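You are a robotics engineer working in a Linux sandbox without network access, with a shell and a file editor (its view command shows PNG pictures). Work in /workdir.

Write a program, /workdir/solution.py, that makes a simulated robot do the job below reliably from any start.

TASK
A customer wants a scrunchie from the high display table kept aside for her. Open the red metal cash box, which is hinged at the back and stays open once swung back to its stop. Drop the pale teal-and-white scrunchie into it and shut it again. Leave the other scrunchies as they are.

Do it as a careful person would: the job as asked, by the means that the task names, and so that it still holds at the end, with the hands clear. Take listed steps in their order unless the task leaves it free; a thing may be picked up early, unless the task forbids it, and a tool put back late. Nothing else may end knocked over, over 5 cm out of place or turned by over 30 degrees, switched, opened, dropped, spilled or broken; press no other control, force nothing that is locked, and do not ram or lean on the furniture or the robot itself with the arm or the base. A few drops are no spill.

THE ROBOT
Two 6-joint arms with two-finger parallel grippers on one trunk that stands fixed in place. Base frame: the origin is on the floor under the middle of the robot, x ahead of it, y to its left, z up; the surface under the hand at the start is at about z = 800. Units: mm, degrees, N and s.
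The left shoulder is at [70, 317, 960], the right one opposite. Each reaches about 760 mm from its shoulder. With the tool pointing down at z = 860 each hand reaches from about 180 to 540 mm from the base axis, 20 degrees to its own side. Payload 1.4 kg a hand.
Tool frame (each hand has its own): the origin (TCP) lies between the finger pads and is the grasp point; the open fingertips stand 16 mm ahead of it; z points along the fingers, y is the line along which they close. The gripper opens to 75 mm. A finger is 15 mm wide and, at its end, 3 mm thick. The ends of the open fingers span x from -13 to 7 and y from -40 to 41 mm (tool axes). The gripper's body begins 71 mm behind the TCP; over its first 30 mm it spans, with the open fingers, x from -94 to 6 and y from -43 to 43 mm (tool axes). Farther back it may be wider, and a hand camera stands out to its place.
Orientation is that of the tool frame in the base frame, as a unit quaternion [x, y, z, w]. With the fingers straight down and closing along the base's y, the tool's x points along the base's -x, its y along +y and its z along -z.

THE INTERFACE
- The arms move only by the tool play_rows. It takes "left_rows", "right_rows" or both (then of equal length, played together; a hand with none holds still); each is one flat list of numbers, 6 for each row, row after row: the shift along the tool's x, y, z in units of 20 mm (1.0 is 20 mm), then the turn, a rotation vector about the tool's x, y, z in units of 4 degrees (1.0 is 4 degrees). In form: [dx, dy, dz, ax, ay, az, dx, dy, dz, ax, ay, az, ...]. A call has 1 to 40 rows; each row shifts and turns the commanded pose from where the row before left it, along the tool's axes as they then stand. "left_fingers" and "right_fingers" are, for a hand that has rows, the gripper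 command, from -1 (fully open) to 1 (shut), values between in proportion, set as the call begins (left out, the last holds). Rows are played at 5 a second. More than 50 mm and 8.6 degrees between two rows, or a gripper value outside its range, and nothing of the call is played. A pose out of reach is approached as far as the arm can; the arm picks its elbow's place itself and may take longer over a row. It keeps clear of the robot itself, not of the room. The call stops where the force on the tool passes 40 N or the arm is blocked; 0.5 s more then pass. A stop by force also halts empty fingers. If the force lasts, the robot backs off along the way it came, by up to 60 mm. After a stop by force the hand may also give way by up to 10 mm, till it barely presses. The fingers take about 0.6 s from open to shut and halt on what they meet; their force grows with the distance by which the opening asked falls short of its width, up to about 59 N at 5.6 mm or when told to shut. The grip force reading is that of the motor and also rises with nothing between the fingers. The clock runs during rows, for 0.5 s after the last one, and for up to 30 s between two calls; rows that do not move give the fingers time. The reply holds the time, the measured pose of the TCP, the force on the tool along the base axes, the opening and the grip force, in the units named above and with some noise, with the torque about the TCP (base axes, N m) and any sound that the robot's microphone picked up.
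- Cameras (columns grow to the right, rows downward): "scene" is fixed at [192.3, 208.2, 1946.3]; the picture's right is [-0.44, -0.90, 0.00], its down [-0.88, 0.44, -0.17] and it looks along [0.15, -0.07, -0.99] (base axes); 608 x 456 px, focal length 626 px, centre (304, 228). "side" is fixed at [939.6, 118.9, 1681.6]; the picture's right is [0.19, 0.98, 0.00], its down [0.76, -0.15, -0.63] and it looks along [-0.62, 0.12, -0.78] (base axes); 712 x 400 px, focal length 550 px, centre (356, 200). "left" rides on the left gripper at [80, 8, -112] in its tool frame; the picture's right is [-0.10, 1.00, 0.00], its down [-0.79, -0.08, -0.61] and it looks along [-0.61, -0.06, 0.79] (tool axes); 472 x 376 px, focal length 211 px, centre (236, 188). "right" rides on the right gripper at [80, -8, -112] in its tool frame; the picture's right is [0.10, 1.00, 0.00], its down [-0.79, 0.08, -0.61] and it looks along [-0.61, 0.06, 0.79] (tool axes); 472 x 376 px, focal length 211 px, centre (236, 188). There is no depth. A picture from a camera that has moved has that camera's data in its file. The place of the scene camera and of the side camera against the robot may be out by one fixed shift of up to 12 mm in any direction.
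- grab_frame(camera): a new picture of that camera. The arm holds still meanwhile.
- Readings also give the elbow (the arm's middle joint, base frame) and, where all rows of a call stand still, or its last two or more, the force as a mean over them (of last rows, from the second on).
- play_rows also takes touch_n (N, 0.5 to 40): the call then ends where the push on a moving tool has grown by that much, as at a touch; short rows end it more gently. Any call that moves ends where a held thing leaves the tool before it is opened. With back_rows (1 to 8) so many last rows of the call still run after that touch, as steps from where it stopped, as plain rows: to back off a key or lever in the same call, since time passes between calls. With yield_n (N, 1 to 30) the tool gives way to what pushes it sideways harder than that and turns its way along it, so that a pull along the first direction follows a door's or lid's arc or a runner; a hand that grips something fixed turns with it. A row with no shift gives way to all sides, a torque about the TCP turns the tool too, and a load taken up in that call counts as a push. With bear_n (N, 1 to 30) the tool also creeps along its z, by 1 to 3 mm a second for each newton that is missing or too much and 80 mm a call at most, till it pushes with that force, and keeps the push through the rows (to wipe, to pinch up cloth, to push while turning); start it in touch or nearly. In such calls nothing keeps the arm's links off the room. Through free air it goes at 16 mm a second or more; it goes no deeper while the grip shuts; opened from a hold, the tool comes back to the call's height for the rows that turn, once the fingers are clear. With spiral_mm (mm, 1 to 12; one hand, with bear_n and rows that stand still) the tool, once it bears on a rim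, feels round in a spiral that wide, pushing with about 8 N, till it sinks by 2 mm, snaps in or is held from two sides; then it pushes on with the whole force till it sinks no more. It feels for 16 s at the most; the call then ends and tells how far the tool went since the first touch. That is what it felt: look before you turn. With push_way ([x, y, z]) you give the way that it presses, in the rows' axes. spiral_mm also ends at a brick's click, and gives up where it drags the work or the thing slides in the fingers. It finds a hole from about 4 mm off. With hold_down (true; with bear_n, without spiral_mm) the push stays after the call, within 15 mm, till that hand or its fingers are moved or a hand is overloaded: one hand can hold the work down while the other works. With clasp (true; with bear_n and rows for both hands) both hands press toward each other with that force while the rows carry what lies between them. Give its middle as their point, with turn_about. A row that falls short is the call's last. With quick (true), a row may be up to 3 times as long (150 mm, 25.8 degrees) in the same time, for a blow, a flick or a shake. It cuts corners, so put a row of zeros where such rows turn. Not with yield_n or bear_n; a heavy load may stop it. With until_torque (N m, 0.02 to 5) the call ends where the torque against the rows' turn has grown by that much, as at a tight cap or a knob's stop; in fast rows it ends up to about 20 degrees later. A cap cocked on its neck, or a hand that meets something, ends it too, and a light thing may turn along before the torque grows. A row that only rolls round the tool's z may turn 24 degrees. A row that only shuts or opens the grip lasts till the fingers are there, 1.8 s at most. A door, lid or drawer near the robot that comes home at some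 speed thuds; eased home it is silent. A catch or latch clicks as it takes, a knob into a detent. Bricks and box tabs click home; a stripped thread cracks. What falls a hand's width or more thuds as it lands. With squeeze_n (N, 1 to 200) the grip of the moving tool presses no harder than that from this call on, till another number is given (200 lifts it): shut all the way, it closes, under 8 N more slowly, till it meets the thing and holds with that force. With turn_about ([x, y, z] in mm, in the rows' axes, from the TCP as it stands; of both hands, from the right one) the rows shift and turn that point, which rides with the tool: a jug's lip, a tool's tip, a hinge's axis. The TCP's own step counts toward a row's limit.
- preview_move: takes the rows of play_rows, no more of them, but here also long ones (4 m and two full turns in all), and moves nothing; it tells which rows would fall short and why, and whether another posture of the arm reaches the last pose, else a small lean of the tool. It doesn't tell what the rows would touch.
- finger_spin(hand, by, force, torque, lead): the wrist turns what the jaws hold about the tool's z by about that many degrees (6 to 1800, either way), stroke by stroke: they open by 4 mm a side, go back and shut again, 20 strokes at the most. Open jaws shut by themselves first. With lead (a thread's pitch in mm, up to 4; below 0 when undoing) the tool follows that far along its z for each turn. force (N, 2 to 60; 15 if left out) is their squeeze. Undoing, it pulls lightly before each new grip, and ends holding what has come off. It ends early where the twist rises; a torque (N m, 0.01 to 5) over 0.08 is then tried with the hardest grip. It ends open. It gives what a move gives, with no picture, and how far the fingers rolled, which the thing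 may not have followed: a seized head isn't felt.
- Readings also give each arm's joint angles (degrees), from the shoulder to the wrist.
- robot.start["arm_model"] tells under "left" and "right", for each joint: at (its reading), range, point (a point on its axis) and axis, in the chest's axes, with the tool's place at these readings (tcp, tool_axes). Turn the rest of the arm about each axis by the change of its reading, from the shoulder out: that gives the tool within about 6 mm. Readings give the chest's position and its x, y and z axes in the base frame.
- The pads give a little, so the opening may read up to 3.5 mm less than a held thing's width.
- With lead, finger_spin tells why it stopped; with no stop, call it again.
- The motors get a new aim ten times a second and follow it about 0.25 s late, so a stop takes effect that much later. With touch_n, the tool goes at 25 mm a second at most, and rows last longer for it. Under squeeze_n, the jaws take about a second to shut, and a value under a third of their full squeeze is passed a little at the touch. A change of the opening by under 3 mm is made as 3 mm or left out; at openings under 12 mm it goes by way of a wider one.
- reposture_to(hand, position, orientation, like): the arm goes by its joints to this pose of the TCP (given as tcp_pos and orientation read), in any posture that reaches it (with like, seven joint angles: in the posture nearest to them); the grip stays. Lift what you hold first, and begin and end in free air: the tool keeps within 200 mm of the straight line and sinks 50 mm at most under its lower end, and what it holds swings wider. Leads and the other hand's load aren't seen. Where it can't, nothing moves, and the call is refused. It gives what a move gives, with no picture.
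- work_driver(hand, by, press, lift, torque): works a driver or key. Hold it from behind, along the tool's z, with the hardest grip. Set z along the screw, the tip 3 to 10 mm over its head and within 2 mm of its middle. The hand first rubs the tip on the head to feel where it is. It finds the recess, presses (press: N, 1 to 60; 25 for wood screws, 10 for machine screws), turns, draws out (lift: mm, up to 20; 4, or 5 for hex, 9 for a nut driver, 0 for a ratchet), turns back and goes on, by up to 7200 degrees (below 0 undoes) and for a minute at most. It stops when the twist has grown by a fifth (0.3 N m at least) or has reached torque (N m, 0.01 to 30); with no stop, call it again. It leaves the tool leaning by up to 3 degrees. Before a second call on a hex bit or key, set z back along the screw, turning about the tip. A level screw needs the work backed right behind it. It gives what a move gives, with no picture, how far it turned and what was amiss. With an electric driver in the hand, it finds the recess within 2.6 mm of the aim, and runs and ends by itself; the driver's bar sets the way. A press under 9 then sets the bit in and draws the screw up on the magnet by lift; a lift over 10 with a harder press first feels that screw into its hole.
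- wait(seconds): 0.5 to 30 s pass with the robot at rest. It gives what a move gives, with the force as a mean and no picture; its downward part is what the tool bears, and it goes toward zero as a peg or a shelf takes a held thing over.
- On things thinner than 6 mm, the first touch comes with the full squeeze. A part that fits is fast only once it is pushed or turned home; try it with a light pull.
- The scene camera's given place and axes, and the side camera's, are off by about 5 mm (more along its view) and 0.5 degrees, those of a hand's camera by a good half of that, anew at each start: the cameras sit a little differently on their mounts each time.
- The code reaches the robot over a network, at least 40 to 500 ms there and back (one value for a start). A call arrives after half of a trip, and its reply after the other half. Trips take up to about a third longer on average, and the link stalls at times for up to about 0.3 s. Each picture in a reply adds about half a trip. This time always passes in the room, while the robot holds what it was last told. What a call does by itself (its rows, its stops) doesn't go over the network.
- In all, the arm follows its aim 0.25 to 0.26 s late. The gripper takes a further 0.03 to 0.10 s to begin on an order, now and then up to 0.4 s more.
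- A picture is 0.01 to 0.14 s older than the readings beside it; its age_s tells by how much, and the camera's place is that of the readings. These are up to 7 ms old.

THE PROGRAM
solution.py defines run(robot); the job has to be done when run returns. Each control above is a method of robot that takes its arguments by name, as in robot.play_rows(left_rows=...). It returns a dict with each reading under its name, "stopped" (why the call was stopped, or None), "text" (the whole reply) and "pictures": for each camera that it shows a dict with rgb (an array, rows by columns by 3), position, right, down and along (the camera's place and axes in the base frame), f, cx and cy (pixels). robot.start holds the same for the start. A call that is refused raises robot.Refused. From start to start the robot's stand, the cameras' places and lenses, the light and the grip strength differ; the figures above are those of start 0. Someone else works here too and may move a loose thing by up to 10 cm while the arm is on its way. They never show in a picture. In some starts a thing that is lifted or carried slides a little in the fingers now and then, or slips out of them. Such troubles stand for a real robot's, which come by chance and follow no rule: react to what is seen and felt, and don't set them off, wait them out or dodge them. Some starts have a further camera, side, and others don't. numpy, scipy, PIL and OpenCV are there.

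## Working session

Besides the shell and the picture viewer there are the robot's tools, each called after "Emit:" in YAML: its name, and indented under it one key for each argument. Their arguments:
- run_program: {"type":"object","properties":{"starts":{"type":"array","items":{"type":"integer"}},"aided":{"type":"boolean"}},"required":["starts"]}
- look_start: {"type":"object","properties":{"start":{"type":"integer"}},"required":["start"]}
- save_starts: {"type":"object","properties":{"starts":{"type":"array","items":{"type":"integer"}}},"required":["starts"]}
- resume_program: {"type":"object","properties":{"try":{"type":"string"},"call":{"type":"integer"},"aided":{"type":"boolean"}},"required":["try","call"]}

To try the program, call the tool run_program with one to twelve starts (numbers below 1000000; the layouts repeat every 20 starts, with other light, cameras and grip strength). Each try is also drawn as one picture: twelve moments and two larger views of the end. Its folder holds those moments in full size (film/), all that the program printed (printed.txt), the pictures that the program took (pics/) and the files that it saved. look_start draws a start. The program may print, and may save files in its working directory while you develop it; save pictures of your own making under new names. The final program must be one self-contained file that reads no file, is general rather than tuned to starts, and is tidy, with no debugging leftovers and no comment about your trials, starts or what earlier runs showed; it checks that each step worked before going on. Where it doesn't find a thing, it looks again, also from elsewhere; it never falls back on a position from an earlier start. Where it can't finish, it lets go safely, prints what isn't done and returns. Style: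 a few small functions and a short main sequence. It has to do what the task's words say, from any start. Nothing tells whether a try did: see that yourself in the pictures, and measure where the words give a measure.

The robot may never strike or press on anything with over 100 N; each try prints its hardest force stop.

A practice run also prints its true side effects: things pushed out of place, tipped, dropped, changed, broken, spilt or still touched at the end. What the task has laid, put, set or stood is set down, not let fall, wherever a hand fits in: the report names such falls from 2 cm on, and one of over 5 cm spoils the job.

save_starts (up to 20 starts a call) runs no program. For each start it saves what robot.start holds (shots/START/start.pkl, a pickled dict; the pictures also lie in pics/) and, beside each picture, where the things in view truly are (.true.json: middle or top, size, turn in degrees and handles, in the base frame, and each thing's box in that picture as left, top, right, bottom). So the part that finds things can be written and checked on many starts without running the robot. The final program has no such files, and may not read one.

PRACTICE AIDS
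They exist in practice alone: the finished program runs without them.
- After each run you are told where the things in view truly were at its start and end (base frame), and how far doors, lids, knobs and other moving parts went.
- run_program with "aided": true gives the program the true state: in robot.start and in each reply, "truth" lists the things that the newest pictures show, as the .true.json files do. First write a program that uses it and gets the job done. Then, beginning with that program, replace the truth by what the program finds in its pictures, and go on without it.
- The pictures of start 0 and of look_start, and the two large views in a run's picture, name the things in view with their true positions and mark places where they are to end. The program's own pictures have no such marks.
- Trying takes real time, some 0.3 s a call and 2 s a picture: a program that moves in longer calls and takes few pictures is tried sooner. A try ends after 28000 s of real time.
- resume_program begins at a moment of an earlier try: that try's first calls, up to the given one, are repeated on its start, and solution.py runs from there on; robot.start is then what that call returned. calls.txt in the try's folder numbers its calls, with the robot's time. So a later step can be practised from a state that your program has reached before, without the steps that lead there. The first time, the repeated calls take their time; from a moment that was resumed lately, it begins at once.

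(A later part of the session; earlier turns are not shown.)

```bash
cd /workdir; cat src/b_move.py; cat src/z_dev.py; cat src/x_exp.py; cat tools/pl.sh
```

```text
# ---------------------------------------------------------------- moving

class Unfinished(Exception):
    """A step that could not be done."""


class Arm:
    STIFFNESS = (80, 80, 80, 80, 10, 10, 10)  # of each joint, in N m per radian

    def __init__(self, side, start):
        self.side, self.model, self.chest = side, start["arm_model"][side], pose(start["chest position"])
        self.note(start)
        self.aim = self.home = self.read
        self.mount = inv(self.read) @ camera_pose(start["pictures"][side])

    def note(self, reply):
        self.read = pose(reply[self.side + "_tcp_pos"])
        self.read[:3, :3] = Rotation.from_quat(reply[self.side + "_orientation"]).as_matrix()
        self.width, self.force = reply[self.side + "_width"], np.array(reply[self.side + "_ft_force"])
        self.angles = np.array(reply[self.side + "_joint angles"])

    def strain(self, force, torque=(0, 0, 0)):
        """What to put before the command so that the soft joints exert this force and torque."""
        chain, strain = self.chest, np.eye(4)
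        for point, axis, turn, stiffness in zip(self.model["point"], self.model["axis"],
                                                self.angles - self.model["at"], self.STIFFNESS):
            at, along = apply(chain, point), chain[:3, :3] @ axis
            load = along @ (np.cross(self.read[:3, 3] - at, force) / 1000 + torque)
            strain = strain @ turn_about(at, along * np.degrees(load / stiffness))
            chain = chain @ turn_about(point, np.multiply(axis, turn))
        return strain


def rows_between(start, goal, count):
    """Rows for a straight line with an even turn."""
    step, turn = (goal - start)[:3, 3] / count, turn_of(inv(start) @ goal) / count
    return [np.append(step @ (start @ pose(turn=turn * k))[:3, :3] / 20, turn / 4)
            for k in range(count)]


def shifted(matrix, shift):
    return pose(shift) @ matrix


def jaws(opening):
    return 1 - opening / 37.5


class Rig:
    """The robot together with the belief about it and its surroundings."""

    def __init__(self, robot):
        self.robot, self.belief, self.clicked = robot, Belief(), False
        self.left, self.right = Arm("left", robot.start), Arm("right", robot.start)
        self.fixed = [name for name in ("scene", "side") if name in robot.start["pictures"]]

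    def where(self, arm):
        return self.belief.true(arm.side, arm.read)

    def view(self, camera):
        """A new picture; a hand's camera is first checked against the fingers that it sees."""
        arm = {"left": self.left, "right": self.right}.get(camera)
        picture = self.robot.grab_frame(camera=camera)["pictures"][camera]
        view = View(camera, picture, arm, None if arm is self.left else self.left)
        if arm and arm.width > 40:
            belief, share = view.fit(self.belief, view.gripper[:4], darkness, [], reaches=(10, 6, 3, 3))
            if share > 0.45:
                self.belief = belief
        if arm:
            self.belief.loosen(camera + " wrist", (0.8, 0.8, 0.8, 0.3, 0.3, 0.3))
        return view

    def play(self, paths, step=30, turn=6, still=0, **options):
        """Takes each arm through its list of poses (as read); tells whether all rows were played."""
        rows = {arm: [] for arm in paths}
        for goals in zip(*paths.values()):
            count = 1 + int(max(max(norm((goal - arm.aim)[:3, 3]) / step,
                                    norm(turn_of(inv(arm.aim) @ goal)) / turn)
                                for arm, goal in zip(paths, goals)))
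            for arm, goal in zip(paths, goals):
                rows[arm] += rows_between(arm.aim, goal, count)
                arm.aim = goal
        flat = {arm.side + "_rows": np.ravel(rows[arm]).tolist() + [0.0] * 6 * still for arm in paths}
        for first in range(0, len(next(iter(flat.values()))), 240):
            self.reply = self.robot.play_rows(
                **{name: numbers[first:first + 240] for name, numbers in flat.items()}, **options)
            for arm in (self.left, self.right):
                arm.note(self.reply)
            self.clicked |= "click" in self.reply["text"]
            if self.reply["stopped"] or "out of reach" in self.reply["text"]:
                for arm in paths:
                    arm.aim = arm.read
                return False
        return True

    def move(self, arm, *goals, **options):
        return self.play({arm: [self.belief.read(arm.side, goal) for goal in goals]}, **options)

    def grip(self, arm, opening, **options):
        options[arm.side + "_fingers"] = jaws(opening)
        self.play({arm: [arm.aim]}, still=5, **options)

    def relax(self, *arms):
        self.play({arm: [arm.read] for arm in arms}, step=8)

    def steepest(self, arm, path, pitches):
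        """The first of the pitches at which the arm reaches all the poses of `path(pitch)`."""
        for pitch in pitches:
            goals = [arm.aim] + [self.belief.read(arm.side, goal) for goal in path(pitch)]
            rows = [rows_between(a, b, 1) for a, b in zip(goals, goals[1:])]
            reply = self.robot.preview_move(**{arm.side + "_rows": np.ravel(rows).tolist()})
            if "fall short" not in reply["text"]:
                break
        return pitch


# ---- development hooks
import pickle
np.set_printoptions(precision=1, suppress=True, linewidth=200)
LOG = []; OUT = []; FITS = []; TRUTH = {}
def SAY(*a): OUT.append(' '.join(f'{x:.1f}' if isinstance(x, float) else str(x) for x in a))
def NOTE(what, view, fitted, parts, colour, score, shift, share):
    im = cv2.resize(view.rgb, None, fx=2, fy=2, interpolation=cv2.INTER_CUBIC).clip(0, 255); im = (255 * (im / 255.) ** .7).astype(np.uint8)
    for fr, p, n in view.outline(fitted, parts, view.gripper):
        if not len(p): continue
        at = view.pixels(fitted, fr, p); off = view.edges(colour, at, n, 3)
        for u, o in zip(at, off): cv2.circle(im, tuple(np.int32(((u + .5) * 2 - .5) * 8)), 10, (0, 255, 0) if abs(o) < 1.5 else (255, 255, 0) if np.isfinite(o) else (0, 128, 255), -1, cv2.LINE_AA, 3)
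    k = len(FITS); FITS.append(k); cv2.imwrite(f'fit{k:03d}.jpg', im[..., ::-1])
    t = TRUTH.get('cash box'); e = ''
    if what == 'box':
        e = f"tilt {fitted['tilt'][0]:.1f} lid {fitted['lid'][0]:.1f}"
        if t: e += f"/{TRUTH.get('cash box lid', {}).get('now')} err {fitted['box'] - [*t['centre'][:2], 0, t['yaw'] + 90]}"
    else: e = str(fitted['ruffle']) + (f" err {fitted['scrunchie'] - TRUTH['c0'] * [1, 1, 0] - [40, 230.5, 971]}" if 'c0' in TRUTH else '')
    SAY(f'  fit{k} {what[:3]} {view.name} {score:.2f} {np.array(shift)} sh {share:.2f}', e)
def SHOW(rig, text):
    R = rig.belief.box()[:3, :3]; r = rig.reply; t = TRUTH.get('cash box'); o = ''
    for a in (rig.left, rig.right):
        if a is rig.left or text[:4] in ('stem', 'pull'):
            o += f" {a.side[0]} {apply(inv(rig.belief.box()) @ rig.where(a), TIP if a is rig.left else (0, a.width / 2, 16))} F{np.array(r.get(a.side + '_mean force', r[a.side + '_ft_force'])) @ R} w{a.width}"
            if text[:4] in ('stem', 'pull'):
                z = (inv(rig.belief.box()) @ rig.where(a))[:3, 2]; o += f" h{np.degrees(np.arctan2(z[1], z[0])):.0f}p{-np.degrees(np.arcsin(z[2])):.0f}"
    if t: o += f" box {(np.array(t['centre']) - TRUTH['c0']) @ R} {t['yaw'] + 79} {t['tilt']} lid {TRUTH.get('cash box lid', {}).get('now')}"
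    SAY(text, o)
class Spy:
    def __init__(s, robot): s.r = robot; s.start = robot.start; s.Refused = robot.Refused; s.keep(robot.start)
    def keep(s, r):
        LOG.append(r)
        for t in r.get('truth', []):
            TRUTH[t['name']] = t
            if t['name'] == 'cash box': TRUTH.setdefault('c0', np.array(t['centre']))
        if r is not s.start:
            for x in r['text'].split('\n'):
                if not x.startswith(('time', 'left_', 'right_', 'chest', 'left joints', 'right joints', 'every row', 'stops so far')) and 'taken' not in r: SAY('  !', len(LOG) - 1, x.replace('out of reach, approached as far as the arm can', 'OOR')[:100])
    def __getattr__(s, name):
        def call(**kw):
            r = getattr(s.r, name)(**kw); s.keep(r); return r
        return call
plain_run = run
def run(robot):
    try: plain_run(Spy(robot))
    finally:
        open('out.txt', 'w').write('\n'.join(OUT) + '\n'); pickle.dump(LOG, open('log.pkl', 'wb'))


def run(robot):
    rig = Rig(robot)
    rig.belief["box"], rig.belief["scrunchie"] = (400, 150, 0, 0), (400, 300, 930)
    survey_box(rig)
    rig.view("right")
    rig.move(rig.left, ASIDE)
    find_box(rig)
    SAY('free', pinch_lip(rig) and free_catch(rig, 28))
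for d in /workdir/runs/$1_*; do echo "== $d"; grep -v '  fit' $d/out.txt | sed -n "/^${2:-stem2}/,\$p" | sed -E 's/ +/ /g; s/\[ /[/g' | cut -c1-${4:-200} | head -${3:-30}; done
```

```bash
cd /workdir; cat src/c_job.py
```

```text
# ---------------------------------------------------------------- finding things

def match_box(view, guesses, reach):
    """Fits the box to a view, starting from the guesses whose shadows suit it best."""
    found = [(*view.search(guess, BOX_PARTS, redness, reach), guess) for guess in guesses]
    fits = [(score, *view.fit(guess, BOX_PARTS, redness, ["box", "lid", "tilt"], shift))
            for score, shift, guess in sorted(found, key=lambda entry: -entry[0])[:2]]
    score, fitted, share = max(fits, key=lambda fit: fit[0] + fit[2])
    NOTE("box", view, fitted, BOX_PARTS, redness, score, [round(f[0] + f[2], 2) for f in fits], share)
    return fitted if score > 0.3 and share > 0.35 else None


def box_guesses(belief, loose, lids=(None,), turns=(0,)):
    for turn in turns:
        for lid in lids:
            guess = belief.copy()
            guess["box"] += (0, 0, 0, turn)
            guess.loosen("box", loose)
            if lid is not None:
                guess.reset("lid", lid, 1)
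            yield guess


def survey_box(rig):
    """Searches the fixed cameras' views for the box, open or shut; tells whether it was found."""
    found = None
    for view in map(rig.view, rig.fixed):
        if found:
            found = match_box(view, [found], 40) or found
        else:
            guesses = box_guesses(rig.belief, (200, 200, 0, 20), (0, LID_STOP), range(-40, 41, 10))
            found = match_box(view, guesses, 300)
    rig.belief = found or rig.belief
    return bool(found)


def sight_box(rig, arm, loose=(15, 15, 0, 3), lids=(None,)):
    """Checks the box's place with a hand's camera; tells whether it was near where it was believed."""
    view = rig.view(arm.side)
    found = match_box(view, box_guesses(rig.belief, loose, lids), 40)
    rig.belief = found or rig.belief
    return bool(found)


def sight_front(rig, arm, loose):
    """The same from close before the shut box, by its lock and its body, for its lid glares here."""
    view, guess = rig.view(arm.side), rig.belief.copy()
    guess.loosen("box", loose)
    score, shift = view.search(guess, LOCK_PARTS, plainness, 48)
    guess, share = view.fit(guess, LOCK_PARTS, plainness, ["box"], shift, (4, 3, 2), 0.8)
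    NOTE("box", view, guess, LOCK_PARTS, plainness, score, shift, share)
    if score < 0.3 or share < 0.5:
        return False
    rig.belief, share = view.fit(guess, BOX_PARTS[:1], redness, ["box"], reaches=(6, 3, 3), hiders=BOX_PARTS)
    NOTE("box", view, rig.belief, BOX_PARTS[:1], redness, score, shift, share)
    return True


def find_box(rig):
    """Brings the left hand over the box and finds out how it stands; tells whether it is open."""
    for side in (0, 0, 80, -40):
        rig.move(rig.left, in_box(rig.belief, (-80, side, 190), 0, 72), still=1, left_fingers=-1)
        if sight_box(rig, rig.left, (3, 3, 0, 1), (0, LID_STOP)):
            return rig.belief["lid"][0] > 50
        rig.move(rig.left, ASIDE)
        survey_box(rig)
    raise Unfinished("the cash box was not found")


def match_scrunchie(view, belief, reach):
    score, shift = view.search(belief, SCRUNCHIE_PARTS, tealness, reach)
    size = view.focal / norm(belief["scrunchie"] - view.camera(belief)[:3, 3])
    fitted, share = view.fit(belief, SCRUNCHIE_PARTS, paleness, ["scrunchie", "ruffle"], shift,
                             [3 + 6 * size, 3 + 4 * size, 2 + 4 * size], max(1, 2 * size))
    NOTE("scrunchie", view, fitted, SCRUNCHIE_PARTS, paleness, score, shift, share)
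    return fitted if score > 0.12 and share > 0.35 else None


def survey_scrunchie(rig):
    """Searches the fixed cameras' views for the teal scrunchie; tells whether it was found."""
    found = None
    for view in map(rig.view, rig.fixed):
        guess = rig.belief.copy()
        guess.reset("scrunchie", guess["scrunchie"], (300, 300, 150))
        found = match_scrunchie(view, found or guess, 60 if found else 400) or found
    rig.belief = found or rig.belief
    return bool(found)


def sight_scrunchie(rig, loose, reach):
    view, guess = rig.view("left"), rig.belief.copy()
    guess.loosen("scrunchie", loose)
    found = match_scrunchie(view, guess, reach)
    rig.belief = found or rig.belief
    return bool(found)


# ---------------------------------------------------------------- opening

PIVOT = (-2, 0, 16)
TIP = (3, 0, 16)
GRASP = np.array([-88, 0, 55])
TILT = 11
STAND = 52
ASIDE = hand_pose((210, 470, 1050), 10, 75)
ACROSS = [hand_pose((220, -280, 1000), 20, 75), hand_pose((160, -140, 1000), 40, 52)]


def in_box(belief, place, heading, pitch, roll=0, point=TIP):
    return belief.box() @ hand_pose(place, heading, pitch, roll, point)


def at_lip(belief, angle, pitch=51, out=0):
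    """The hand's pose with the fingertips beside the lid's lip, or `out` mm short of it."""
    return belief.lid(angle) @ hand_pose((-85 - out, 0, 59), 0, pitch - angle, point=PIVOT)


def line_up(rig, arm, goal, sight, far, near, tolerance):
    """Runs a hand up to `goal(near)` till it arrives true, for its joints stick and sag.

    Gives the shift that makes a command come true, or None if the target is lost from sight.
    """
    lead = np.zeros(3)
    for _ in range(7):
        run_up = [shifted(goal(out), lead) for out in (far, near)]
        if not (rig.move(arm, *run_up, step=7, still=2) and sight()):
            return None
        error = (goal(near) - rig.where(arm))[:3, 3]
        SAY('servo', error @ rig.belief.box()[:3, :3], lead)
        if np.all(abs(error @ rig.belief.box()[:3, :3]) < tolerance):
            break
        lead += 0.65 * error
    return (rig.belief.true(arm.side, arm.aim) - rig.where(arm))[:3, 3]


def pinch_lip(rig):
    """Takes the lip by its ends, which fit narrowly between the open fingers."""
    def goal(out):
        return at_lip(rig.belief, 0, out=out)

    def sight():
        return sight_front(rig, rig.left, (1, 1, 0, 0.2))

    for _ in range(4):
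        rig.move(rig.left, goal(45), still=1, left_fingers=-1)
        found = sight_front(rig, rig.left, (6, 6, 0, 1.5))
        lead = line_up(rig, rig.left, goal, sight, 28, 9, (5, 1.1, 2.5)) if found else None
        if lead is None:
            break
        rig.move(rig.left, shifted(goal(-3), lead), step=4, still=1)
        calm = rig.left.aim
        for push in (2, 4):
            rig.play({rig.left: [rig.left.strain(rig.belief.box()[:3, 0] * push) @ calm]}, step=4, still=1)
        rig.grip(rig.left, 0, squeeze_n=200)
        rig.play({rig.left: [calm]})
        SAY('pinch', rig.left.width, apply(inv(rig.belief.box()) @ rig.where(rig.left), PIVOT))
        if holds_lip(rig):
            return True
        rig.grip(rig.left, 75)
    return False


def holds_lip(rig):
    return 65 < rig.left.width < 72.5


def follow_lip(rig, part):
    """Tells from the hand on the lip where the box is, and its "tilt" or else its "lid"'s angle."""
    belief, hand = rig.belief, rig.where(rig.left)
    lip, axis = apply(hand, PIVOT), HEEL if part == "tilt" else HINGE
    heights = np.array([apply(inv(belief.spot()), lip)[2], GRASP[2]]) - axis[2]
    now, shut = np.degrees(np.arcsin(np.clip(heights / norm(GRASP - axis), -1, 1)))
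    belief.reset("tilt", 0, 0.05)
    belief.reset("lid", 0, 0.05)
    belief.reset(part, now - shut, 0.8)
    belief["box"] = (*belief["box"][:3], np.degrees(np.arctan2(-hand[0, 1], hand[1, 1])))
    belief["box"] += np.append((lip - apply(belief.lid(), GRASP))[:2], (0, 0))


def tilt_box(rig):
    """Lifts the box's front by the lip, which makes room for the right hand under the left."""
    left, belief = rig.left, rig.belief
    follow_lip(rig, "tilt")
    room = pose((np.clip(440 - belief["box"][0], 0, 55), 0, 0))
    raised = belief.spot() @ room @ turn_about(HEEL, (0, TILT, 0)) @ inv(belief.box()) @ rig.where(left)
    lead = np.array([0, 0, 10.0])
    for _ in range(4):
        rig.move(left, shifted(raised, lead), step=8, turn=3, still=2)
        error = (raised - rig.where(left))[:3, 3]
        follow_lip(rig, "tilt")
        SHOW(rig, f'tilt {error}')
        if not holds_lip(rig) or np.all(abs(error) < (12, 12, 3)):
            break
        lead += 0.8 * error
    return holds_lip(rig)


def at_wall(belief, out, heading=24):
    """The right hand's pose with one fingertip on the table and one on the box, or `out` mm short."""
    return belief.spot() @ hand_pose((-72, 2, 47), heading, 25, 88, (0, STAND / 2, 16 + out))


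def way_to_wall(belief):
    """The right hand's way there, close to the trunk and clear of the displays."""
    return ACROSS + [belief.spot() @ hand_pose((-205, -150, 140), 32, 45, 0, TIP),
                     belief.spot() @ hand_pose((-170, -65, 120), 33, 38, 20, TIP), at_wall(belief, 75, 26)]


def stem_box(rig):
    """Sets the right hand against the box's front, under the lip."""
    def goal(out):
        return at_wall(rig.belief, out)

    def sight():
        return sight_front(rig, rig.right, (0, 0, 0, 0))

    right = rig.right
    follow_lip(rig, "tilt")
    SHOW(rig, 'stem0')
    lead = line_up(rig, right, goal, sight, 50, 22, (10, 5, 3)) if sight() else None
    SHOW(rig, 'stem1')
    if lead is None:
        return False
    rig.move(right, shifted(goal(0), lead - (0, 0, 6)), step=5, still=1)
    SHOW(rig, 'stem2')
    rig.play({right: [right.strain(rig.belief.spot()[:3, :3] @ (5, 0, -4)) @ right.aim]}, step=8, still=1)
    SHOW(rig, 'stem3')
    return True


def pry(rig, firm):
    """Draws the box against the right fingertip, which brakes its body, and lifts till the lip jumps."""
    left, right, axes = rig.left, rig.right, rig.belief.box()[:3, :3]
    start, post, moved, lift = left.read, right.read, np.zeros(3), 7
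    for step in range(20):
        push = min(10 + 6 * step, firm)
        pull = left.strain(axes @ (-push - 1, 0, lift)) @ shifted(start, axes @ (moved * (1, 0, 1)))
        brake = right.strain(axes @ (push, 0.15 * push, -3 - 0.27 * push)) @ post
        done = rig.play({left: [pull], right: [brake]}, step=10, turn=2, still=2)
        jump = (left.read - start)[:3, 3] @ axes - moved
        moved += jump
        SHOW(rig, f'pull {push} {lift:.1f} {norm((right.aim - right.read)[:3, 3]):.0f}')
        if not done or not holds_lip(rig) or norm(jump) > 8.5 or moved[2] > 24:
            break
        lift += 1.3 if jump[2] < 2.5 else 0.3
    rig.relax(left, right)
    SHOW(rig, f'pull end')


def free_catch(rig, firm):
    """The catch outweighs the box, so it takes both hands to free it."""
    if tilt_box(rig):
        way = way_to_wall(rig.belief)
        if rig.move(rig.right, *way, right_fingers=jaws(STAND)):
            if stem_box(rig):
                pry(rig, firm)
            rig.move(rig.right, rig.where(rig.right) @ pose((0, 0, -40)), step=8)
        SHOW(rig, f'pull back')
        rig.move(rig.right, *way[::-1], step=20)
    return holds_lip(rig) and body_is_down(rig)


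def body_is_down(rig):
    """Tells whether the lid alone is lifted: only then is the foot of the box's front in view."""
    follow_lip(rig, "lid")
    if rig.belief["lid"][0] < 15:
        rig.move(rig.left, at_lip(rig.belief, 18, 62), step=8, still=2)
        follow_lip(rig, "lid")
    foot = rig.view("left").shade(rig.belief, Belief.box, [(-78, y, 14) for y in range(-60, 61, 10)], redness)
    SAY('foot', foot, rig.belief['lid'])
    return foot > 0.5


def slide_box(rig, spot):
    """Slides the box by its lip back to its spot, where the lid swings clear of its neighbours."""
    for _ in range(4):
        follow_lip(rig, "lid")
        off = inv(rig.belief.box()) @ spot
        rear = apply(off, HINGE) - HINGE
        SHOW(rig, f'slide {off[:2, 3]} {rear[:2]}')
        if abs(off[0, 3]) < 12 and abs(off[1, 3]) < 6 and abs(rear[1]) < 5:
            break
        goal = spot @ inv(rig.belief.box()) @ rig.belief.true("left", rig.left.aim)
        rig.move(rig.left, goal, step=5, turn=2, still=1)


def swing_open(rig):
    """Takes the lip along its arc. The hand tilts along as far as it can, or it rolls off the lip."""
    steep, last = (rig.steepest(rig.left, lambda pitch: [at_lip(rig.belief, angle + 2, pitch + 2)],
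                                range(82, 45, -6)) for angle in (85, LID_STOP))
    angles = np.linspace(rig.belief["lid"][0] + 4, LID_STOP, 20)
    pitches = np.interp(angles, (10, 45, 85, LID_STOP), (50, 78, steep, last))
    rig.move(rig.left, *[at_lip(rig.belief, a, p) for a, p in zip(angles, pitches)],
             step=10, still=2, squeeze_n=30)
    SHOW(rig, f'swing {steep} {last}')


def let_go(rig):
    rig.relax(rig.left)
    rig.grip(rig.left, 75)
    rig.move(rig.left, shifted(rig.where(rig.left), rig.belief.box()[:3, :3] @ (-50, 0, 15)), step=12)


def open_box(rig):
    if find_box(rig):
        return True
    spot = rig.belief.box() @ pose((0, 2, 0))
    if pinch_lip(rig) and free_catch(rig, 23):
        slide_box(rig, spot)
        swing_open(rig)
    elif holds_lip(rig):
        rig.move(rig.left, at_lip(rig.belief, 0), step=5)
    let_go(rig)
    return find_box(rig)


# ---------------------------------------------------------------- the scrunchie

def at_scrunchie(belief, centre, pitch, out=0):
    """The hand's pose astride the ring's right wall, or `out` mm short of it."""
    frame = pose(centre, (0, 0, belief["box"][3]))
    slope = np.radians(min(90, pitch + 10))
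    place = (-out * np.cos(slope), -29, -11 + out * np.sin(slope))
    return frame @ hand_pose(place, 0, pitch, point=(2, 0, 15))


def holds_scrunchie(rig):
    return 4 < rig.left.width < 40


def pick_scrunchie(rig):
    left = rig.left

    def goal(out):
        return at_scrunchie(rig.belief, rig.belief["scrunchie"], pitch, out)

    def looks(pitch):
        above = at_scrunchie(rig.belief, rig.belief["scrunchie"], pitch, 80)
        return [shifted(above, rig.belief.box()[:3, :3] @ (-20, side, 0)) for side in (80, 0)]

    pitch = rig.steepest(left, lambda pitch: looks(pitch) + [at_scrunchie(rig.belief, rig.belief["scrunchie"], pitch, 55)],
                         range(78, 45, -5))
    SAY('pitch', pitch)
    rig.belief.reset("ruffle", 2, 4)
    for k, loose, reach in ((0, (60, 60, 30), 150), (1, (1, 1, 0), 40)):
        rig.move(left, looks(pitch)[k], still=1, left_fingers=jaws(54))
        if not sight_scrunchie(rig, loose, reach):
            return None
    lead = line_up(rig, left, goal, lambda: sight_scrunchie(rig, (1, 1, 0), 30), 60, 35, (3, 3, 5))
    if lead is None:
        return None
    rig.move(left, shifted(goal(0), lead), step=6, still=2)
    SAY('down', apply(inv(rig.belief.scrunchie()) @ rig.where(left), TIP) @ rig.belief.box()[:3, :3], left.force); rig.view('left')
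    rig.grip(left, 0, squeeze_n=20)
    SAY('grip', left.width); rig.view('left')
    rig.move(left, shifted(goal(60), lead), step=10)
    SAY('lift', left.width); rig.view('left')
    return pitch if holds_scrunchie(rig) else None


def lay_scrunchie(rig, pitch):
    left, spot = rig.left, apply(rig.belief.box(), (0, 10, 22))
    if rig.move(left, in_box(rig.belief, (20, 130, 235), 0, pitch), at_scrunchie(rig.belief, spot, pitch, 120), step=20, still=1):
        sight_box(rig, left, (5, 5, 0, 1))
        spot = apply(rig.belief.box(), (0, 10, 22))
        rig.move(left, at_scrunchie(rig.belief, spot, pitch, 30), step=15, still=1)
        lead = (rig.belief.true("left", left.aim) - rig.where(left))[:3, 3]
        rig.move(left, shifted(at_scrunchie(rig.belief, spot, pitch), lead), step=6, still=2)
        SHOW(rig, 'laid')
        rig.grip(left, 54)
        rig.move(left, at_scrunchie(rig.belief, spot, pitch, 60), step=10)
        rig.belief.reset("scrunchie", spot, (20, 20, 5))
        rig.move(left, at_scrunchie(rig.belief, spot, pitch, 120), still=1)


def scrunchie_in_box(rig):
    if not sight_scrunchie(rig, (20, 20, 0), 80):
        return False
    place = apply(inv(rig.belief.box()), rig.belief["scrunchie"])
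    SAY('in box', place)
    return bool(np.all(abs(place) < (50, 90, 40)))


def stow_scrunchie(rig):
    rig.move(rig.left, ASIDE)
    survey_scrunchie(rig)
    pitch = pick_scrunchie(rig)
    if pitch is None:
        return False
    lay_scrunchie(rig, pitch)
    return scrunchie_in_box(rig)


# ---------------------------------------------------------------- shutting

CAGE = 62


def at_edge(belief, angle, pitch, depth, upper, gap=0):
    """The pose with the lid's front edge between the fingers, `depth` mm up the upper or lower pad."""
    edge, pad = ((-80, 55, 78), CAGE / 2 - gap) if upper else ((-83, 55, 53), -CAGE / 2)
    return belief.lid(angle) @ hand_pose(edge, 0, pitch - angle, 90, (3, pad, 16 - depth))


def lower_lid(rig):
    """Tips the lid forward with the upper finger and lets it down on the lower one."""
    left = rig.left
    top = rig.steepest(left, lambda pitch: [at_edge(rig.belief, LID_STOP, pitch, depth, True, 10)
                                            for depth in (-25, 25)], (70, 64, 59, 55, 50, 45))
    SAY('top', top)
    rig.move(left, in_box(rig.belief, (20, 55, 260), 0, top, 45),
             at_edge(rig.belief, LID_STOP, top, -25, True, 10), still=1, left_fingers=jaws(CAGE))
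    sight_box(rig, left, (5, 5, 0, 1), (LID_STOP,))
    rig.move(left, at_edge(rig.belief, LID_STOP, top, 25, True, 10), step=8, still=1)
    SHOW(rig, 'caged')
    rig.move(left, *[at_edge(rig.belief, a, np.interp(a, (80, LID_STOP), (66, top)), 25, True)
                     for a in range(LID_STOP, 74, -5)], step=6)
    SHOW(rig, 'tipped')
    rig.move(left, *[at_edge(rig.belief, a, np.interp(a, (10, 60), (44, 66)), np.interp(a, (10, 60), (17, 30)), False)
                     for a in range(60, 9, -5)], step=9, still=1)
    SHOW(rig, 'low')
    rig.move(left, at_edge(rig.belief, 3, 44, 15, False), step=5, still=1)
    SHOW(rig, 'down')
    for _ in range(2):
        if rig.move(left, at_edge(rig.belief, 1, 44, -22, False), step=4, left_fingers=-1):
            break
    SHOW(rig, 'out')
    rig.move(left, in_box(rig.belief, (-90, 40, 140), 0, 60, 70))


def press_lid(rig):
    left = rig.left
    rig.move(left, in_box(rig.belief, (-58, 0, 120), 0, 85), left_fingers=1)
    rig.move(left, in_box(rig.belief, (-58, 0, 84), 0, 85), step=8, still=1)
    for k in range(12):
        if rig.clicked or left.force[2] > 30:
            break
        rig.play({left: [shifted(left.aim, (0, 0, -6))]}, step=4)
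        SHOW(rig, f'press {k}')
    rig.move(left, in_box(rig.belief, (-58, 0, 130), 0, 85), step=15)


def shut_box(rig):
    rig.clicked = False
    if rig.belief["lid"][0] > 50:
        lower_lid(rig)
    if find_box(rig):
        return False
    if not rig.clicked:
        press_lid(rig)
    return not find_box(rig) and rig.clicked


def run(robot):
    rig = Rig(robot)
    rig.belief["box"], rig.belief["scrunchie"] = (400, 150, 0, 0), (400, 300, 930)
    survey_box(rig)
    survey_scrunchie(rig)
    rig.view("right")
    rig.move(rig.left, ASIDE)
    SAY('open', open_box(rig))
    if rig.belief["lid"][0] < 50: return
    SAY('stow', stow_scrunchie(rig))
    SAY('shut', shut_box(rig))
    SHOW(rig, 'end')
```

```bash
cd /workdir; ls runs | tail -20; ls runs/047_start0 | head; ls runs/047_start0/film; cat runs/047_start0/out.txt | sed -E 's/ +/ /g; s/\[ /[/g' | cut -c1-170
```

```text
036_start1
037_start1
038_start1
039_start0
040_start1
041_start1
042_start1
043_start0
044_start1
045_start1
046_start1
046_start2
046_start4
047_start0
047_start5
047_start7
048_start5
049_start0
049_start1
049_start5
calls.txt
film
film.png
fit000.jpg
fit001.jpg
fit002.jpg
fit003.jpg
fit004.jpg
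fit005.jpg
fit006.jpg
00_0s.png
01_3s.png
02_22s.png
03_33s.png
04_53s.png
05_73s.png
06_87s.png
07_113s.png
08_121s.png
09_138s.png
10_164s.png
11_176s.png
 fit0 box scene 0.85 [1.8 1.6] sh 0.95 tilt -0.0 lid 0.1/None err [15.1 2.9 0. 0.2]
 fit1 box side 0.84 [1.8] sh 0.96 tilt 0.0 lid 0.4/None err [7.9 4.3 -0.4 0.1]
 fit2 scr scene 0.35 [-76 4] sh 0.89 [0.1] err [3.3 0.2 16.8]
 fit3 scr side 0.31 [0 8] sh 0.94 [0.9] err [6.2 2.6 1. ]
 fit4 box left 0.46 [1.2 0.6] sh 0.70 tilt 0.0 lid -0.1/-0.0 err [2.5 -0.6 -0.2 -0.2]
 fit5 box left 0.67 [0 -4] sh 0.91 tilt 0.0 lid 0.4/-0.0 err [2.9 -0.6 -0.5 -0. ]
 fit6 box left 0.67 [0 -4] sh 0.48 tilt 0.0 lid 0.1/-0.0 err [1. -1.5 -0.4 -0.2]
 fit7 box left 0.74 [0 0] sh 0.86 tilt 0.0 lid 0.2/-0.0 err [1.2 -0.5 -0.5 -0.1]
 fit8 box left 0.74 [0 0] sh 0.68 tilt 0.0 lid 0.4/-0.0 err [1.2 -0.5 -0.7 -0.1]
servo [3.5 -1.9 0.3] [0. 0. 0.]
 fit9 box left 0.71 [0 0] sh 0.86 tilt 0.0 lid 0.4/-0.0 err [1.3 -0.1 -0.7 -0.1]
 fit10 box left 0.71 [0 0] sh 0.54 tilt 0.0 lid 0.4/-0.0 err [1.3 -0.1 -0.6 -0.1]
servo [-0.5 -1.3 1.2] [2.5 -0.8 0.2]
 fit11 box left 0.69 [0 0] sh 0.91 tilt 0.0 lid 0.4/-0.0 err [1.4 -0.3 -0.6 -0.1]
 fit12 box left 0.69 [0 0] sh 0.50 tilt 0.0 lid 0.3/-0.0 err [1.4 -0.3 -0.6 -0.1]
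servo [1.4 -1.7 0.3] [2.3 -1.7 0.9]
 fit13 box left 0.72 [0 0] sh 0.73 tilt 0.0 lid 0.3/-0.0 err [1.8 0. -0.6 -0. ]
 fit14 box left 0.72 [0 0] sh 0.58 tilt 0.0 lid 0.3/-0.0 err [1.5 -0.1 -0.6 -0.1]
servo [0.6 0.7 1. ] [3.4 -2.6 1.1]
pinch 69.6 [-85.3 0.1 57.3]
tilt [26.7 4.2 3.6] l [-92.3 0. 52.5] F[-6. 3.5 -6.6] w69.6 box [26.9 -1.7 15.6] -1.0 8 lid 0.0
tilt [8.1 1.8 1.9] l [-92.3 0. 52.5] F[-6.6 2.1 -6.4] w69.6 box [44.6 -2.4 19. ] -2.0 8 lid 0.0
stem0 l [-92.3 0. 52.5] F[-5.5 2.2 -4.7] w69.6 h0p60 r [-143. -27.4 45.5] F[0.3 0.3 -0.5] w52.1 h25p16 box [44.6 -2.4 19. ] -2.0 8 lid 0.0
 fit15 box right 0.74 [-4 -8] sh 0.95 tilt 10.0 lid 0.0/0.0 err [-1.8 2.5 -1.4 -0.1]
 fit16 box right 0.74 [-4 -8] sh 0.69 tilt 10.0 lid 0.0/0.0 err [-2. 3. -0.8 -0.1]
 fit17 box right 0.61 [0 4] sh 1.00 tilt 10.0 lid 0.0/0.0 err [-2.3 -0.1 -1. -0.7]
 fit18 box right 0.61 [0 4] sh 0.46 tilt 10.0 lid 0.0/0.0 err [-2.2 -0.2 -1. -0.7]
servo [1.9 -4.8 -4.9] [0. 0. 0.]
 fit19 box right 0.69 [0 0] sh 0.83 tilt 10.0 lid 0.0/0.0 err [-2.6 -0.1 -0.9 -0.6]
 fit20 box right 0.69 [0 0] sh 0.38 tilt 10.0 lid 0.0/0.0 err [-2.7 -0.1 -0.9 -0.6]
servo [0.2 4.5 1.9] [1.1 -3. -3.3]
stem1 l [-92.2 -0.1 52.7] F[-5.3 2. -5.1] w69.6 h0p60 r [-97.4 -10.7 24.6] F[-4. -2.9 2.8] w52.1 h22p16 box [44.4 -1.9 20. ] -2.0 8 lid 0.0
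stem2 l [-91.1 0.1 53.2] F[-4.5 2. -5.2] w69.6 h0p59 r [-82.7 6.7 24.4] F[-6.7 -4.6 5.1] w51.8 h23p15 box [46.4 -2.2 20.3] -2.0 8 lid 0.0
stem3 l [-89.7 0.4 53.6] F[-4.2 1.4 -4.8] w69.6 h0p59 r [-80.7 6.1 23.4] F[-9.9 -1.3 6.6] w51.6 h24p15 box [47.5 -1.4 20.5] -2.0 9 lid 0.0
pull 10 7.0 55 l [-95. -1.3 52.6] F[10.1 -2. -6.1] w69.6 h-0p60 r [-80.6 6. 23. ] F[-10.3 -3. 5.4] w51.4 h23p15 box [47.5 -1.4 20.5] -2.0 9 lid 0.1
pull 16 8.3 74 l [-97.3 -1.2 52.4] F[21.9 -2.6 -6.3] w69.6 h-1p60 r [-80. 5.5 22.4] F[-14.1 -1.5 5.3] w50.9 h23p15 box [46.5 -1.2 20.4] -2.0 9 lid 0.1
pull 22 9.6 93 l [-99. -1.3 53.7] F[26.2 -2.1 -7.3] w69.6 h-1p60 r [-79.1 4.6 21.2] F[-19.5 -3.1 6.4] w50.6 h23p15 box [46.3 -1.2 21.4] -1.0 9 lid 0.1
pull 23 10.9 95 l [-99.8 -2.2 56. ] F[27.2 0. -8.3] w69.6 h-1p60 r [-78.9 4.6 21.1] F[-21. -3.4 7. ] w50.6 h23p15 box [45.7 -2.2 24.3] -1.0 9 lid 0.1
pull 23 12.2 95 l [-99.7 -2.4 58.2] F[24.9 0.7 -9.7] w69.6 h-2p59 r [-78.8 4.5 21.2] F[-20. -2.3 6.4] w50.6 h23p15 box [45.3 -2.2 26.3] -1.0 9 lid 0.1
pull 23 13.5 95 l [-99.8 -2.7 61.1] F[23.4 0.3 -10.8] w69.6 h-1p59 r [-78.8 4.5 21.2] F[-20.6 -2.6 6.6] w50.6 h23p15 box [44.8 -2.2 29.2] -1.0 9 lid 0.1
pull 23 13.8 95 l [-100.4 -3. 63.7] F[22.7 1.3 -11.2] w69.6 h-1p59 r [-78.8 4.5 21.2] F[-20.7 -2.9 7.2] w50.6 h23p15 box [44.3 -2.2 32.2] -1.0 9 lid 0.1
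pull 23 14.1 95 l [-100.9 -2.9 67.5] F[23.7 0.3 -10.1] w69.6 h-2p59 r [-78.8 4.5 21.2] F[-20.2 -2.4 6.4] w50.6 h23p15 box [43.6 -2.2 36.1] -1.0 9 lid 0.1
pull 23 14.4 95 l [-101.3 -3. 71.8] F[22.7 0.7 -10.6] w69.6 h-2p59 r [-78.8 4.5 21.2] F[-20.2 -3. 6.7] w50.6 h23p15 box [42.8 -3.2 40. ] -1.0 9 lid 0.2
pull 23 14.7 95 l [-102.5 -2.7 75.6] F[22.3 0.3 -11.1] w69.6 h-2p59 r [-78.8 4.5 21.2] F[-20.4 -2.5 6.7] w50.6 h23p15 box [42. -2.2 45. ] -1.0 8 lid 0.2
pull 23 15.0 79 l [-136.2 -0.1 81.7] F[15.8 -0.7 -5.5] w69.6 h-2p65 r [-62.5 -10.4 24.5] F[-17. -2. 6.8] w51.6 h19p15 box [29.9 -2. 26.6] -2.0 16 lid 21.0
pull end l [-111.8 -0.9 86.1] F[5.2 -0.1 -2.7] w69.6 h-0p59 r [-74.6 2.2 26.5] F[-2.9 2. -1.7] w51.8 h22p15 box [32.4 -1.9 6.7] -2.0 0 lid 20.1
pull back l [-114.3 -0.9 85.4] F[4.6 -1. -1.9] w69.6 h-1p60 r [-108.2 -12.1 33.6] F[2.3 2.5 -2.2] w52.1 h22p15 box [29.5 -1.4 6.2] -2.0 0 lid 19.9
foot 0.93100077 [21.3]
slide [-18.9 4.6] [-19. 8.6] l [-80.7 -0. 115.8] F[3.6 -1. -1.6] w69.6 box [23.1 -1.3 1. ] -2.0 0 lid 19.3
slide [-3.7 4.5] [-3.7 6.6] l [-81.4 -0. 114.1] F[6. -1.8 -3.4] w69.4 box [8.7 -2.5 1. ] -1.0 0 lid 18.7
slide [1.7 3. ] [1.6 4.7] l [-80.9 -0. 115.4] F[6.7 -3.4 -2.9] w69.4 box [3.9 -0.7 1. ] -1.0 0 lid 19.1
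 ! 51 left hand would fall short: row 1 (row 1: joint 4 at its end (1 is at the shoulder); short by 39.0 m
 ! 52 left hand would fall short: row 1 (row 1: joint 4 at its end (1 is at the shoulder); short by 15.0 m
 ! 54 left hand would fall short: row 1 (row 1: joint 4 at its end (1 is at the shoulder); short by 67.0 m
 ! 55 left hand would fall short: row 1 (row 1: joint 4 at its end (1 is at the shoulder); short by 43.0 m
 ! 56 left hand would fall short: row 1 (row 1: joint 4 at its end (1 is at the shoulder); short by 14.0 m
swing 70 64 l [125.3 4.5 222.2] F[-4.7 3.1 -0.8] w69.6 box [2. -0.3 1. ] -1.0 0 lid 101.8
 fit21 box left 0.55 [1. 1.4] sh 0.85 tilt 0.0 lid 105.1/105.0 err [1.3 -2.4 -1.1 -0.7]
open True
 fit22 scr scene 0.32 [0 0] sh 0.80 [0.9] err [21. 10.4 -60.6]
 fit23 scr side 0.31 [-4 -28] sh 0.94 [-0.6] err [4. -1.2 0.5]
 ! 68 left hand would fall short: row 1 (row 1: joint 4 at its end (1 is at the shoulder); short by 13.0 m
pitch 73
 fit24 scr left 0.24 [0 16] sh 0.92 [1.3] err [30.4 -8.6 -15.8]
 fit25 scr left 0.35 [24 -4] sh 0.91 [-13.4] err [6.1 0.4 9.5]
 fit26 scr left 0.36 [4 -4] sh 0.95 [-13.2] err [6.6 1.9 8.3]
servo [-0.7 2.8 1. ] [0. 0. 0.]
down [-1.5 -33.7 -15.6] [1. -0.4 0.3]
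grip 21.1
lift 16.1
 fit27 box left 0.52 [1.3] sh 0.81 tilt 0.0 lid 106.3/105.0 err [2.1 -0.3 -1.1 -0.4]
laid l [-0.3 -21.2 19.4] F[-1.3 -1.4 8.3] w14.9 box [2. -0.3 1. ] -1.0 0 lid 105.0
 fit28 scr left 0.23 [0 8] sh 0.98 [-14.2] err [-28.4 -219.9 -153.8]
in box [9.3 9.5 17.5]
stow True
top 70
 fit29 box left 0.54 [1.3] sh 0.76 tilt 0.0 lid 104.6/105.0 err [2.7 1.1 -0.5 -1. ]
caged l [137.6 53.9 182.6] F[-0.6 0.6 1.5] w61.9 box [2. -0.3 1. ] -1.0 0 lid 105.0
tipped l [49.3 53.9 180.6] F[4.3 -1.1 2.1] w61.9 box [2. -0.3 1. ] -1.0 0 lid 75.6
low l [-52.1 56.2 85.2] F[1.1 -0.5 -0.7] w62.2 box [2. -0.3 1. ] -1.0 0 lid 7.7
down l [-55. 56.5 71.3] F[-2. -0.7 4.9] w61.9 box [2. -0.3 1. ] -1.0 0 lid 2.3
 ! 97 heard: click
out l [-78.2 56.4 89. ] F[0.2 1.2 -2.9] w74.9 box [2. -0.3 1. ] -1.0 0 lid -0.0
 fit30 box left 0.61 [1.3 0.6] sh 0.67 tilt 0.0 lid 0.1/-0.0 err [0.6 -1.4 -0.4 -0.6]
 fit31 box left 0.62 [1.3 0.7] sh 0.71 tilt 0.0 lid 0.1/-0.0 err [0.5 -3.5 -0.4 -0.8]
shut True
end l [-79.7 3.6 189.1] F[-2.1 3.4 -2.5] w74.9 box [2. -0.3 1. ] -1.0 0 lid -0.0
```

View /workdir/start0/pics/000_side.png

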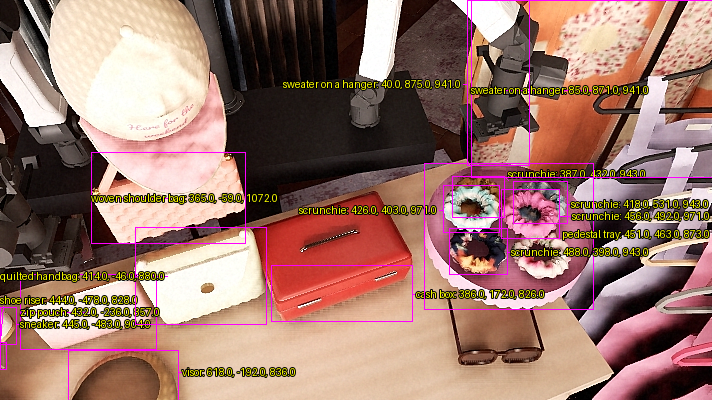

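View /workdir/start0/pics/000_scene.png

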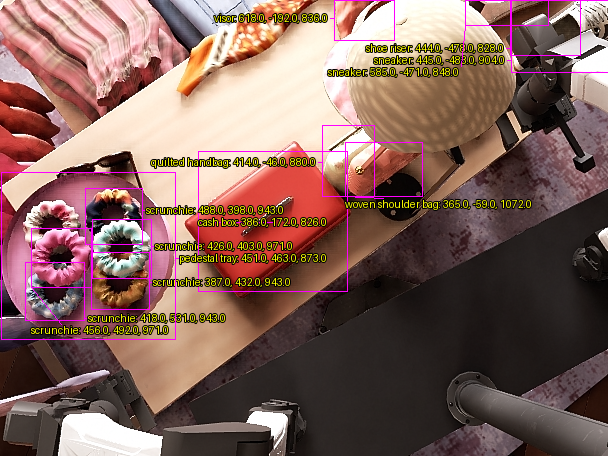

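```bash
cd /workdir; for r in 045 046 047 048 049; do for d in runs/${r}_*; do echo "== $d"; grep -E '^(pull|foot)' $d/out.txt | tail -6 | sed -E 's/ +/ /g; s/\[ /[/g; s/ r \[.* box/ box/' | cut -c1-140; done; done
```

```text
== runs/045_start1
pull 18 17.4 121 l [-97.4 2.2 74.2] F[16.4 1. -14. ] w69.8 M[0 2 0] h1p54 box [-7. 4.6 25.2] 1.0 15 lid 0.1
pull 18 17.1 117 l [-97.3 2.4 76.4] F[17.5 -0.6 -13.9] w69.8 M[0 2 0] h1p54 box [-7.3 4.6 27.2] 1.0 15 lid 0.1
pull 18 16.8 115 l [-97.6 2.4 78.7] F[18.7 -0.8 -14.1] w69.8 M[0 2 0] h1p54 box [-6.4 5.4 29.4] 1.0 15 lid 0.1
pull 18 16.5 112 l [-97.4 2.7 80.1] F[18.5 0.7 -15.3] w69.8 M[0 1 0] h1p54 box [-6.7 5.4 31.4] 1.0 14 lid 0.2
pull 18 17.7 0 l [-111. 5.8 90.8] F[9. -1. -4.2] w69.8 M[1 -1 1] h2p55 box [-19.7 8.6 -1.9] 1.0 0 lid 22.0
pull end l [-111.3 5.7 90.8] F[2.5 -0.9 -1.6] w69.8 M[1 0 1] h2p55 box [-19.7 8.6 -1.9] 1.0 0 lid 22.0
== runs/046_start1
pull 20 16.0 97 l [-99.5 2.1 69.1] F[20.8 -0.5 -11.8] w69.8 h1p56 box [-4.2 4.7 29.8] 2.0 14 lid 0.2
pull 20 16.3 97 l [-102.8 3.9 81. ] F[16.2 1.9 -7.9] w69.8 h1p56 box [3.9 6.1 6.9] 1.0 4 lid 21.3
pull 20 16.6 90 l [-130.1 6.1 88.8] F[9.3 0.5 -5.6] w69.8 h1p60 box [-20.6 7.6 6. ] 1.0 7 lid 25.4
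pull 20 16.9 86 l [-172.3 7.4 103.5] F[9.7 -2.6 -0.2] w69.8 h1p62 box [-38.3 7.1 25.8] 1.0 27 lid 36.2
pull 20 17.2 86 l [-212. 9.1 116.5] F[14.3 -0.4 -1.5] w69.8 h0p63 box [-56.7 8. 35.3] 2.0 41 lid 48.5
pull end l [-201.2 6.5 117.9] F[1.4 1.1 -3.3] w69.8 h-0p61 box [-53.2 8.5 33.9] 2.0 38 lid 47.0
== runs/046_start2
pull 20 15.1 95 l [-98.9 -1.8 62.2] F[21.4 0.1 -12.1] w69.7 h-1p60 box [13.7 -2. 23.1] 0.0 14 lid 0.2
pull 20 15.4 88 l [-124.4 -1. 72.2] F[12.7 -0.7 -3.5] w69.9 h-2p64 box [-0.1 3.9 4.1] 2.0 3 lid 17.7
pull 20 15.7 84 l [-154.4 -0.5 90.5] F[12. -1.4 0.9] w69.9 h-3p65 box [-13.1 4.4 22.9] 3.0 18 lid 26.8
pull 20 16.0 83 l [-194.6 1.9 105.6] F[7.3 -0.1 -1.6] w69.7 h-3p67 box [-33.5 3.3 36.2] 1.0 33 lid 37.3
pull 20 16.3 0 l [-285.2 13.1 118.1] F[0.7 0.9 -1. ] w0.0 h-4p78 box [-28.6 19.1 24.9] 13.0 19 lid 17.7
pull end l [-285.3 13.2 118.1] F[0.1 0.4 -0.2] w0.0 h-4p78 box [-28.6 19.1 24.9] 13.0 19 lid 17.7
== runs/046_start4
pull 20 16.0 95 l [-97. -2.7 72.5] F[17.6 -0.3 -13.6] w69.4 h-0p55 box [-2.8 0.4 30. ] 1.0 15 lid 0.2
pull 20 16.3 95 l [-98.8 -1.7 85.5] F[16.1 0.1 -7.5] w69.8 h-0p54 box [5.2 0.8 6.1] 1.0 3 lid 21.9
pull 20 16.6 85 l [-120.5 -0.3 92.9] F[10.2 0.1 -6. ] w69.8 h-1p58 box [-16.9 1.1 2.7] 1.0 4 lid 25.6
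pull 20 16.9 82 l [-150.8 0.7 105.6] F[8.8 -1.6 -3.6] w69.8 h-1p59 box [-28.2 2.7 18.9] 1.0 19 lid 33.3
pull 20 17.2 81 l [-192. 1.5 116.1] F[6.6 -1.7 -2.6] w69.8 h-2p62 box [-47.5 2.9 32.3] 1.0 35 lid 43.9
pull end l [-182.1 0. 117.9] F[3.1 -0.5 -3. ] w69.8 h-1p60 box [-43. 2.1 30.2] 1.0 32 lid 42.9
== runs/047_start0
pull 23 14.4 95 l [-101.3 -3. 71.8] F[22.7 0.7 -10.6] w69.6 h-2p59 box [42.8 -3.2 40. ] -1.0 9 lid 0.2
pull 23 14.7 95 l [-102.5 -2.7 75.6] F[22.3 0.3 -11.1] w69.6 h-2p59 box [42. -2.2 45. ] -1.0 8 lid 0.2
pull 23 15.0 79 l [-136.2 -0.1 81.7] F[15.8 -0.7 -5.5] w69.6 h-2p65 box [29.9 -2. 26.6] -2.0 16 lid 21.0
pull end l [-111.8 -0.9 86.1] F[5.2 -0.1 -2.7] w69.6 h-0p59 box [32.4 -1.9 6.7] -2.0 0 lid 20.1
pull back l [-114.3 -0.9 85.4] F[4.6 -1. -1.9] w69.6 h-1p60 box [29.5 -1.4 6.2] -2.0 0 lid 19.9
foot 0.93100077 [21.3]
== runs/047_start5
pull 23 16.7 96 l [-103.6 -2.9 69. ] F[21.3 -0.9 -12.4] w69.5 h0p60 box [12. -1.9 29.5] 1.0 11 lid 0.2
pull 23 17.0 96 l [-105.1 -2.5 72.8] F[21.3 -0.1 -12. ] w69.5 h0p60 box [10.9 -1.9 35.4] 0.0 10 lid 0.2
pull 23 17.3 84 l [-140.1 -0.3 82.3] F[13.7 -0.8 -3.6] w69.5 h-1p66 box [-3.5 -1. 18.7] 0.0 14 lid 22.0
pull end l [-116. -1.6 85.5] F[6.4 0.6 -2.2] w69.7 h-0p61 box [1.1 1.8 1.2] 2.0 0 lid 20.8
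pull back l [-116.5 -1.8 85.3] F[4.9 1.4 -2.4] w69.7 h-0p61 box [1.1 1.8 1.2] 2.0 0 lid 20.8
foot 0.93748343 [21.8]
== runs/047_start7
pull 23 14.8 116 l [-97.7 -3.5 59.3] F[23.6 -1.1 -11.2] w69.6 h-1p54 box [-5.9 0.6 16.2] 0.0 12 lid 0.2
pull 23 15.1 116 l [-97.6 -3.6 63.1] F[20.2 0.2 -12. ] w69.6 h-1p54 box [-6.6 -0.4 19.1] 0.0 12 lid 0.2
pull 23 15.4 116 l [-97.9 -5.1 72.6] F[20.7 -0.6 -8.2] w69.6 h-2p54 box [0.8 -0.2 1.2] 0.0 0 lid 15.8
pull end l [-92.4 -3.8 76.4] F[0.1 1.1 -1.2] w69.6 h-1p53 box [0.8 -0.2 1.2] 0.0 0 lid 16.6
pull back l [-92.5 -3.9 76.2] F[0.3 -0.4 -1. ] w69.6 h-1p53 box [0.8 -0.2 1.2] 0.0 0 lid 16.5
foot 0.93049145 [17.4]
== runs/048_start5
pull 23 12.7 97 l [-103.2 -3.5 68.5] F[23.6 -0.3 -10.3] w69.7 h0p60 box [13.5 -3.2 31.8] -1.0 10 lid 0.2
pull 23 13.1 97 l [-103.3 -3.5 69.9] F[23.4 -1.4 -9.7] w69.7 h-0p60 box [13.1 -3.2 33.8] -1.0 9 lid 0.2
pull 23 12.8 97 l [-105.1 -2.6 70.6] F[23. -0.7 -10.9] w69.7 h-0p60 box [12.9 -2.2 35.8] -1.0 8 lid 0.2
pull 23 13.2 97 l [-107.2 -1.7 72.7] F[23.1 -0.3 -10.4] w69.7 h0p61 box [12.2 -1.2 40.7] -1.0 6 lid 0.2
pull 23 12.7 0 l [-102. -3. 83.3] F[19.8 0. -6.8] w69.5 h-0p58 box [12.5 -2.2 3.2] 0.0 0 lid 19.2
pull end l [-102.9 -3.2 83.1] F[2.8 0.2 -2.5] w69.5 h-0p58 box [11.5 -2. 3. ] 0.0 0 lid 19.1
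== runs/049_start0
pull 24 11.4 83 l [-103.3 -6.4 60.3] F[23.7 1.2 -10. ] w69.6 h-3p64 box [53.7 -8. 35.2] 0.0 9 lid 0.1
pull 25 12.5 86 l [-104.4 -7.5 64.8] F[26.2 -0.3 -9.5] w69.6 h-4p64 box [52.4 -10. 40. ] -1.0 9 lid 0.2
pull 26 12.5 89 l [-112.9 -8.4 67.5] F[24.6 -0. -8.7] w69.6 h-4p65 box [49.9 -12.9 49.7] -2.0 4 lid 0.2
pull end l [-99.4 -6.7 64.4] F[6.9 -4.4 -2.3] w69.6 h-2p63 box [51.2 -10.5 29.6] -2.0 13 lid 0.1
pull back l [-102.4 -4.6 62.9] F[3.4 -0.7 -4.6] w69.6 h-1p64 box [48.7 -9. 28.1] -4.0 13 lid 0.1
foot 0.6697351 [16.7]
== runs/049_start1
pull 22 11.4 81 l [-103.8 -2.1 56.2] F[24.7 1.1 -9.4] w69.8 h-1p62 box [-0.6 -1.7 22.3] 1.0 9 lid 0.1
pull 23 11.4 84 l [-110.5 -1.9 58. ] F[24.7 0.1 -8.4] w69.8 h-2p63 box [-2.6 -0.5 28. ] 0.0 5 lid 0.1
pull 24 11.4 87 l [-129.8 -1.9 75.2] F[19.5 1.1 -1. ] w69.8 h-3p63 box [1.7 -3.4 29.9] 0.0 22 lid 21.1
pull end l [-100.2 -4.7 81.8] F[7. -1.2 -1.9] w69.8 h-3p57 box [5.9 -5.2 2.2] -1.0 0 lid 19.5
pull back l [-105.6 -4.5 80.1] F[6.4 -1.6 -1.9] w69.4 h-3p58 box [1. -4.3 1.2] -1.0 0 lid 19.0
foot 0.1841428 [20.4]
== runs/049_start5
```

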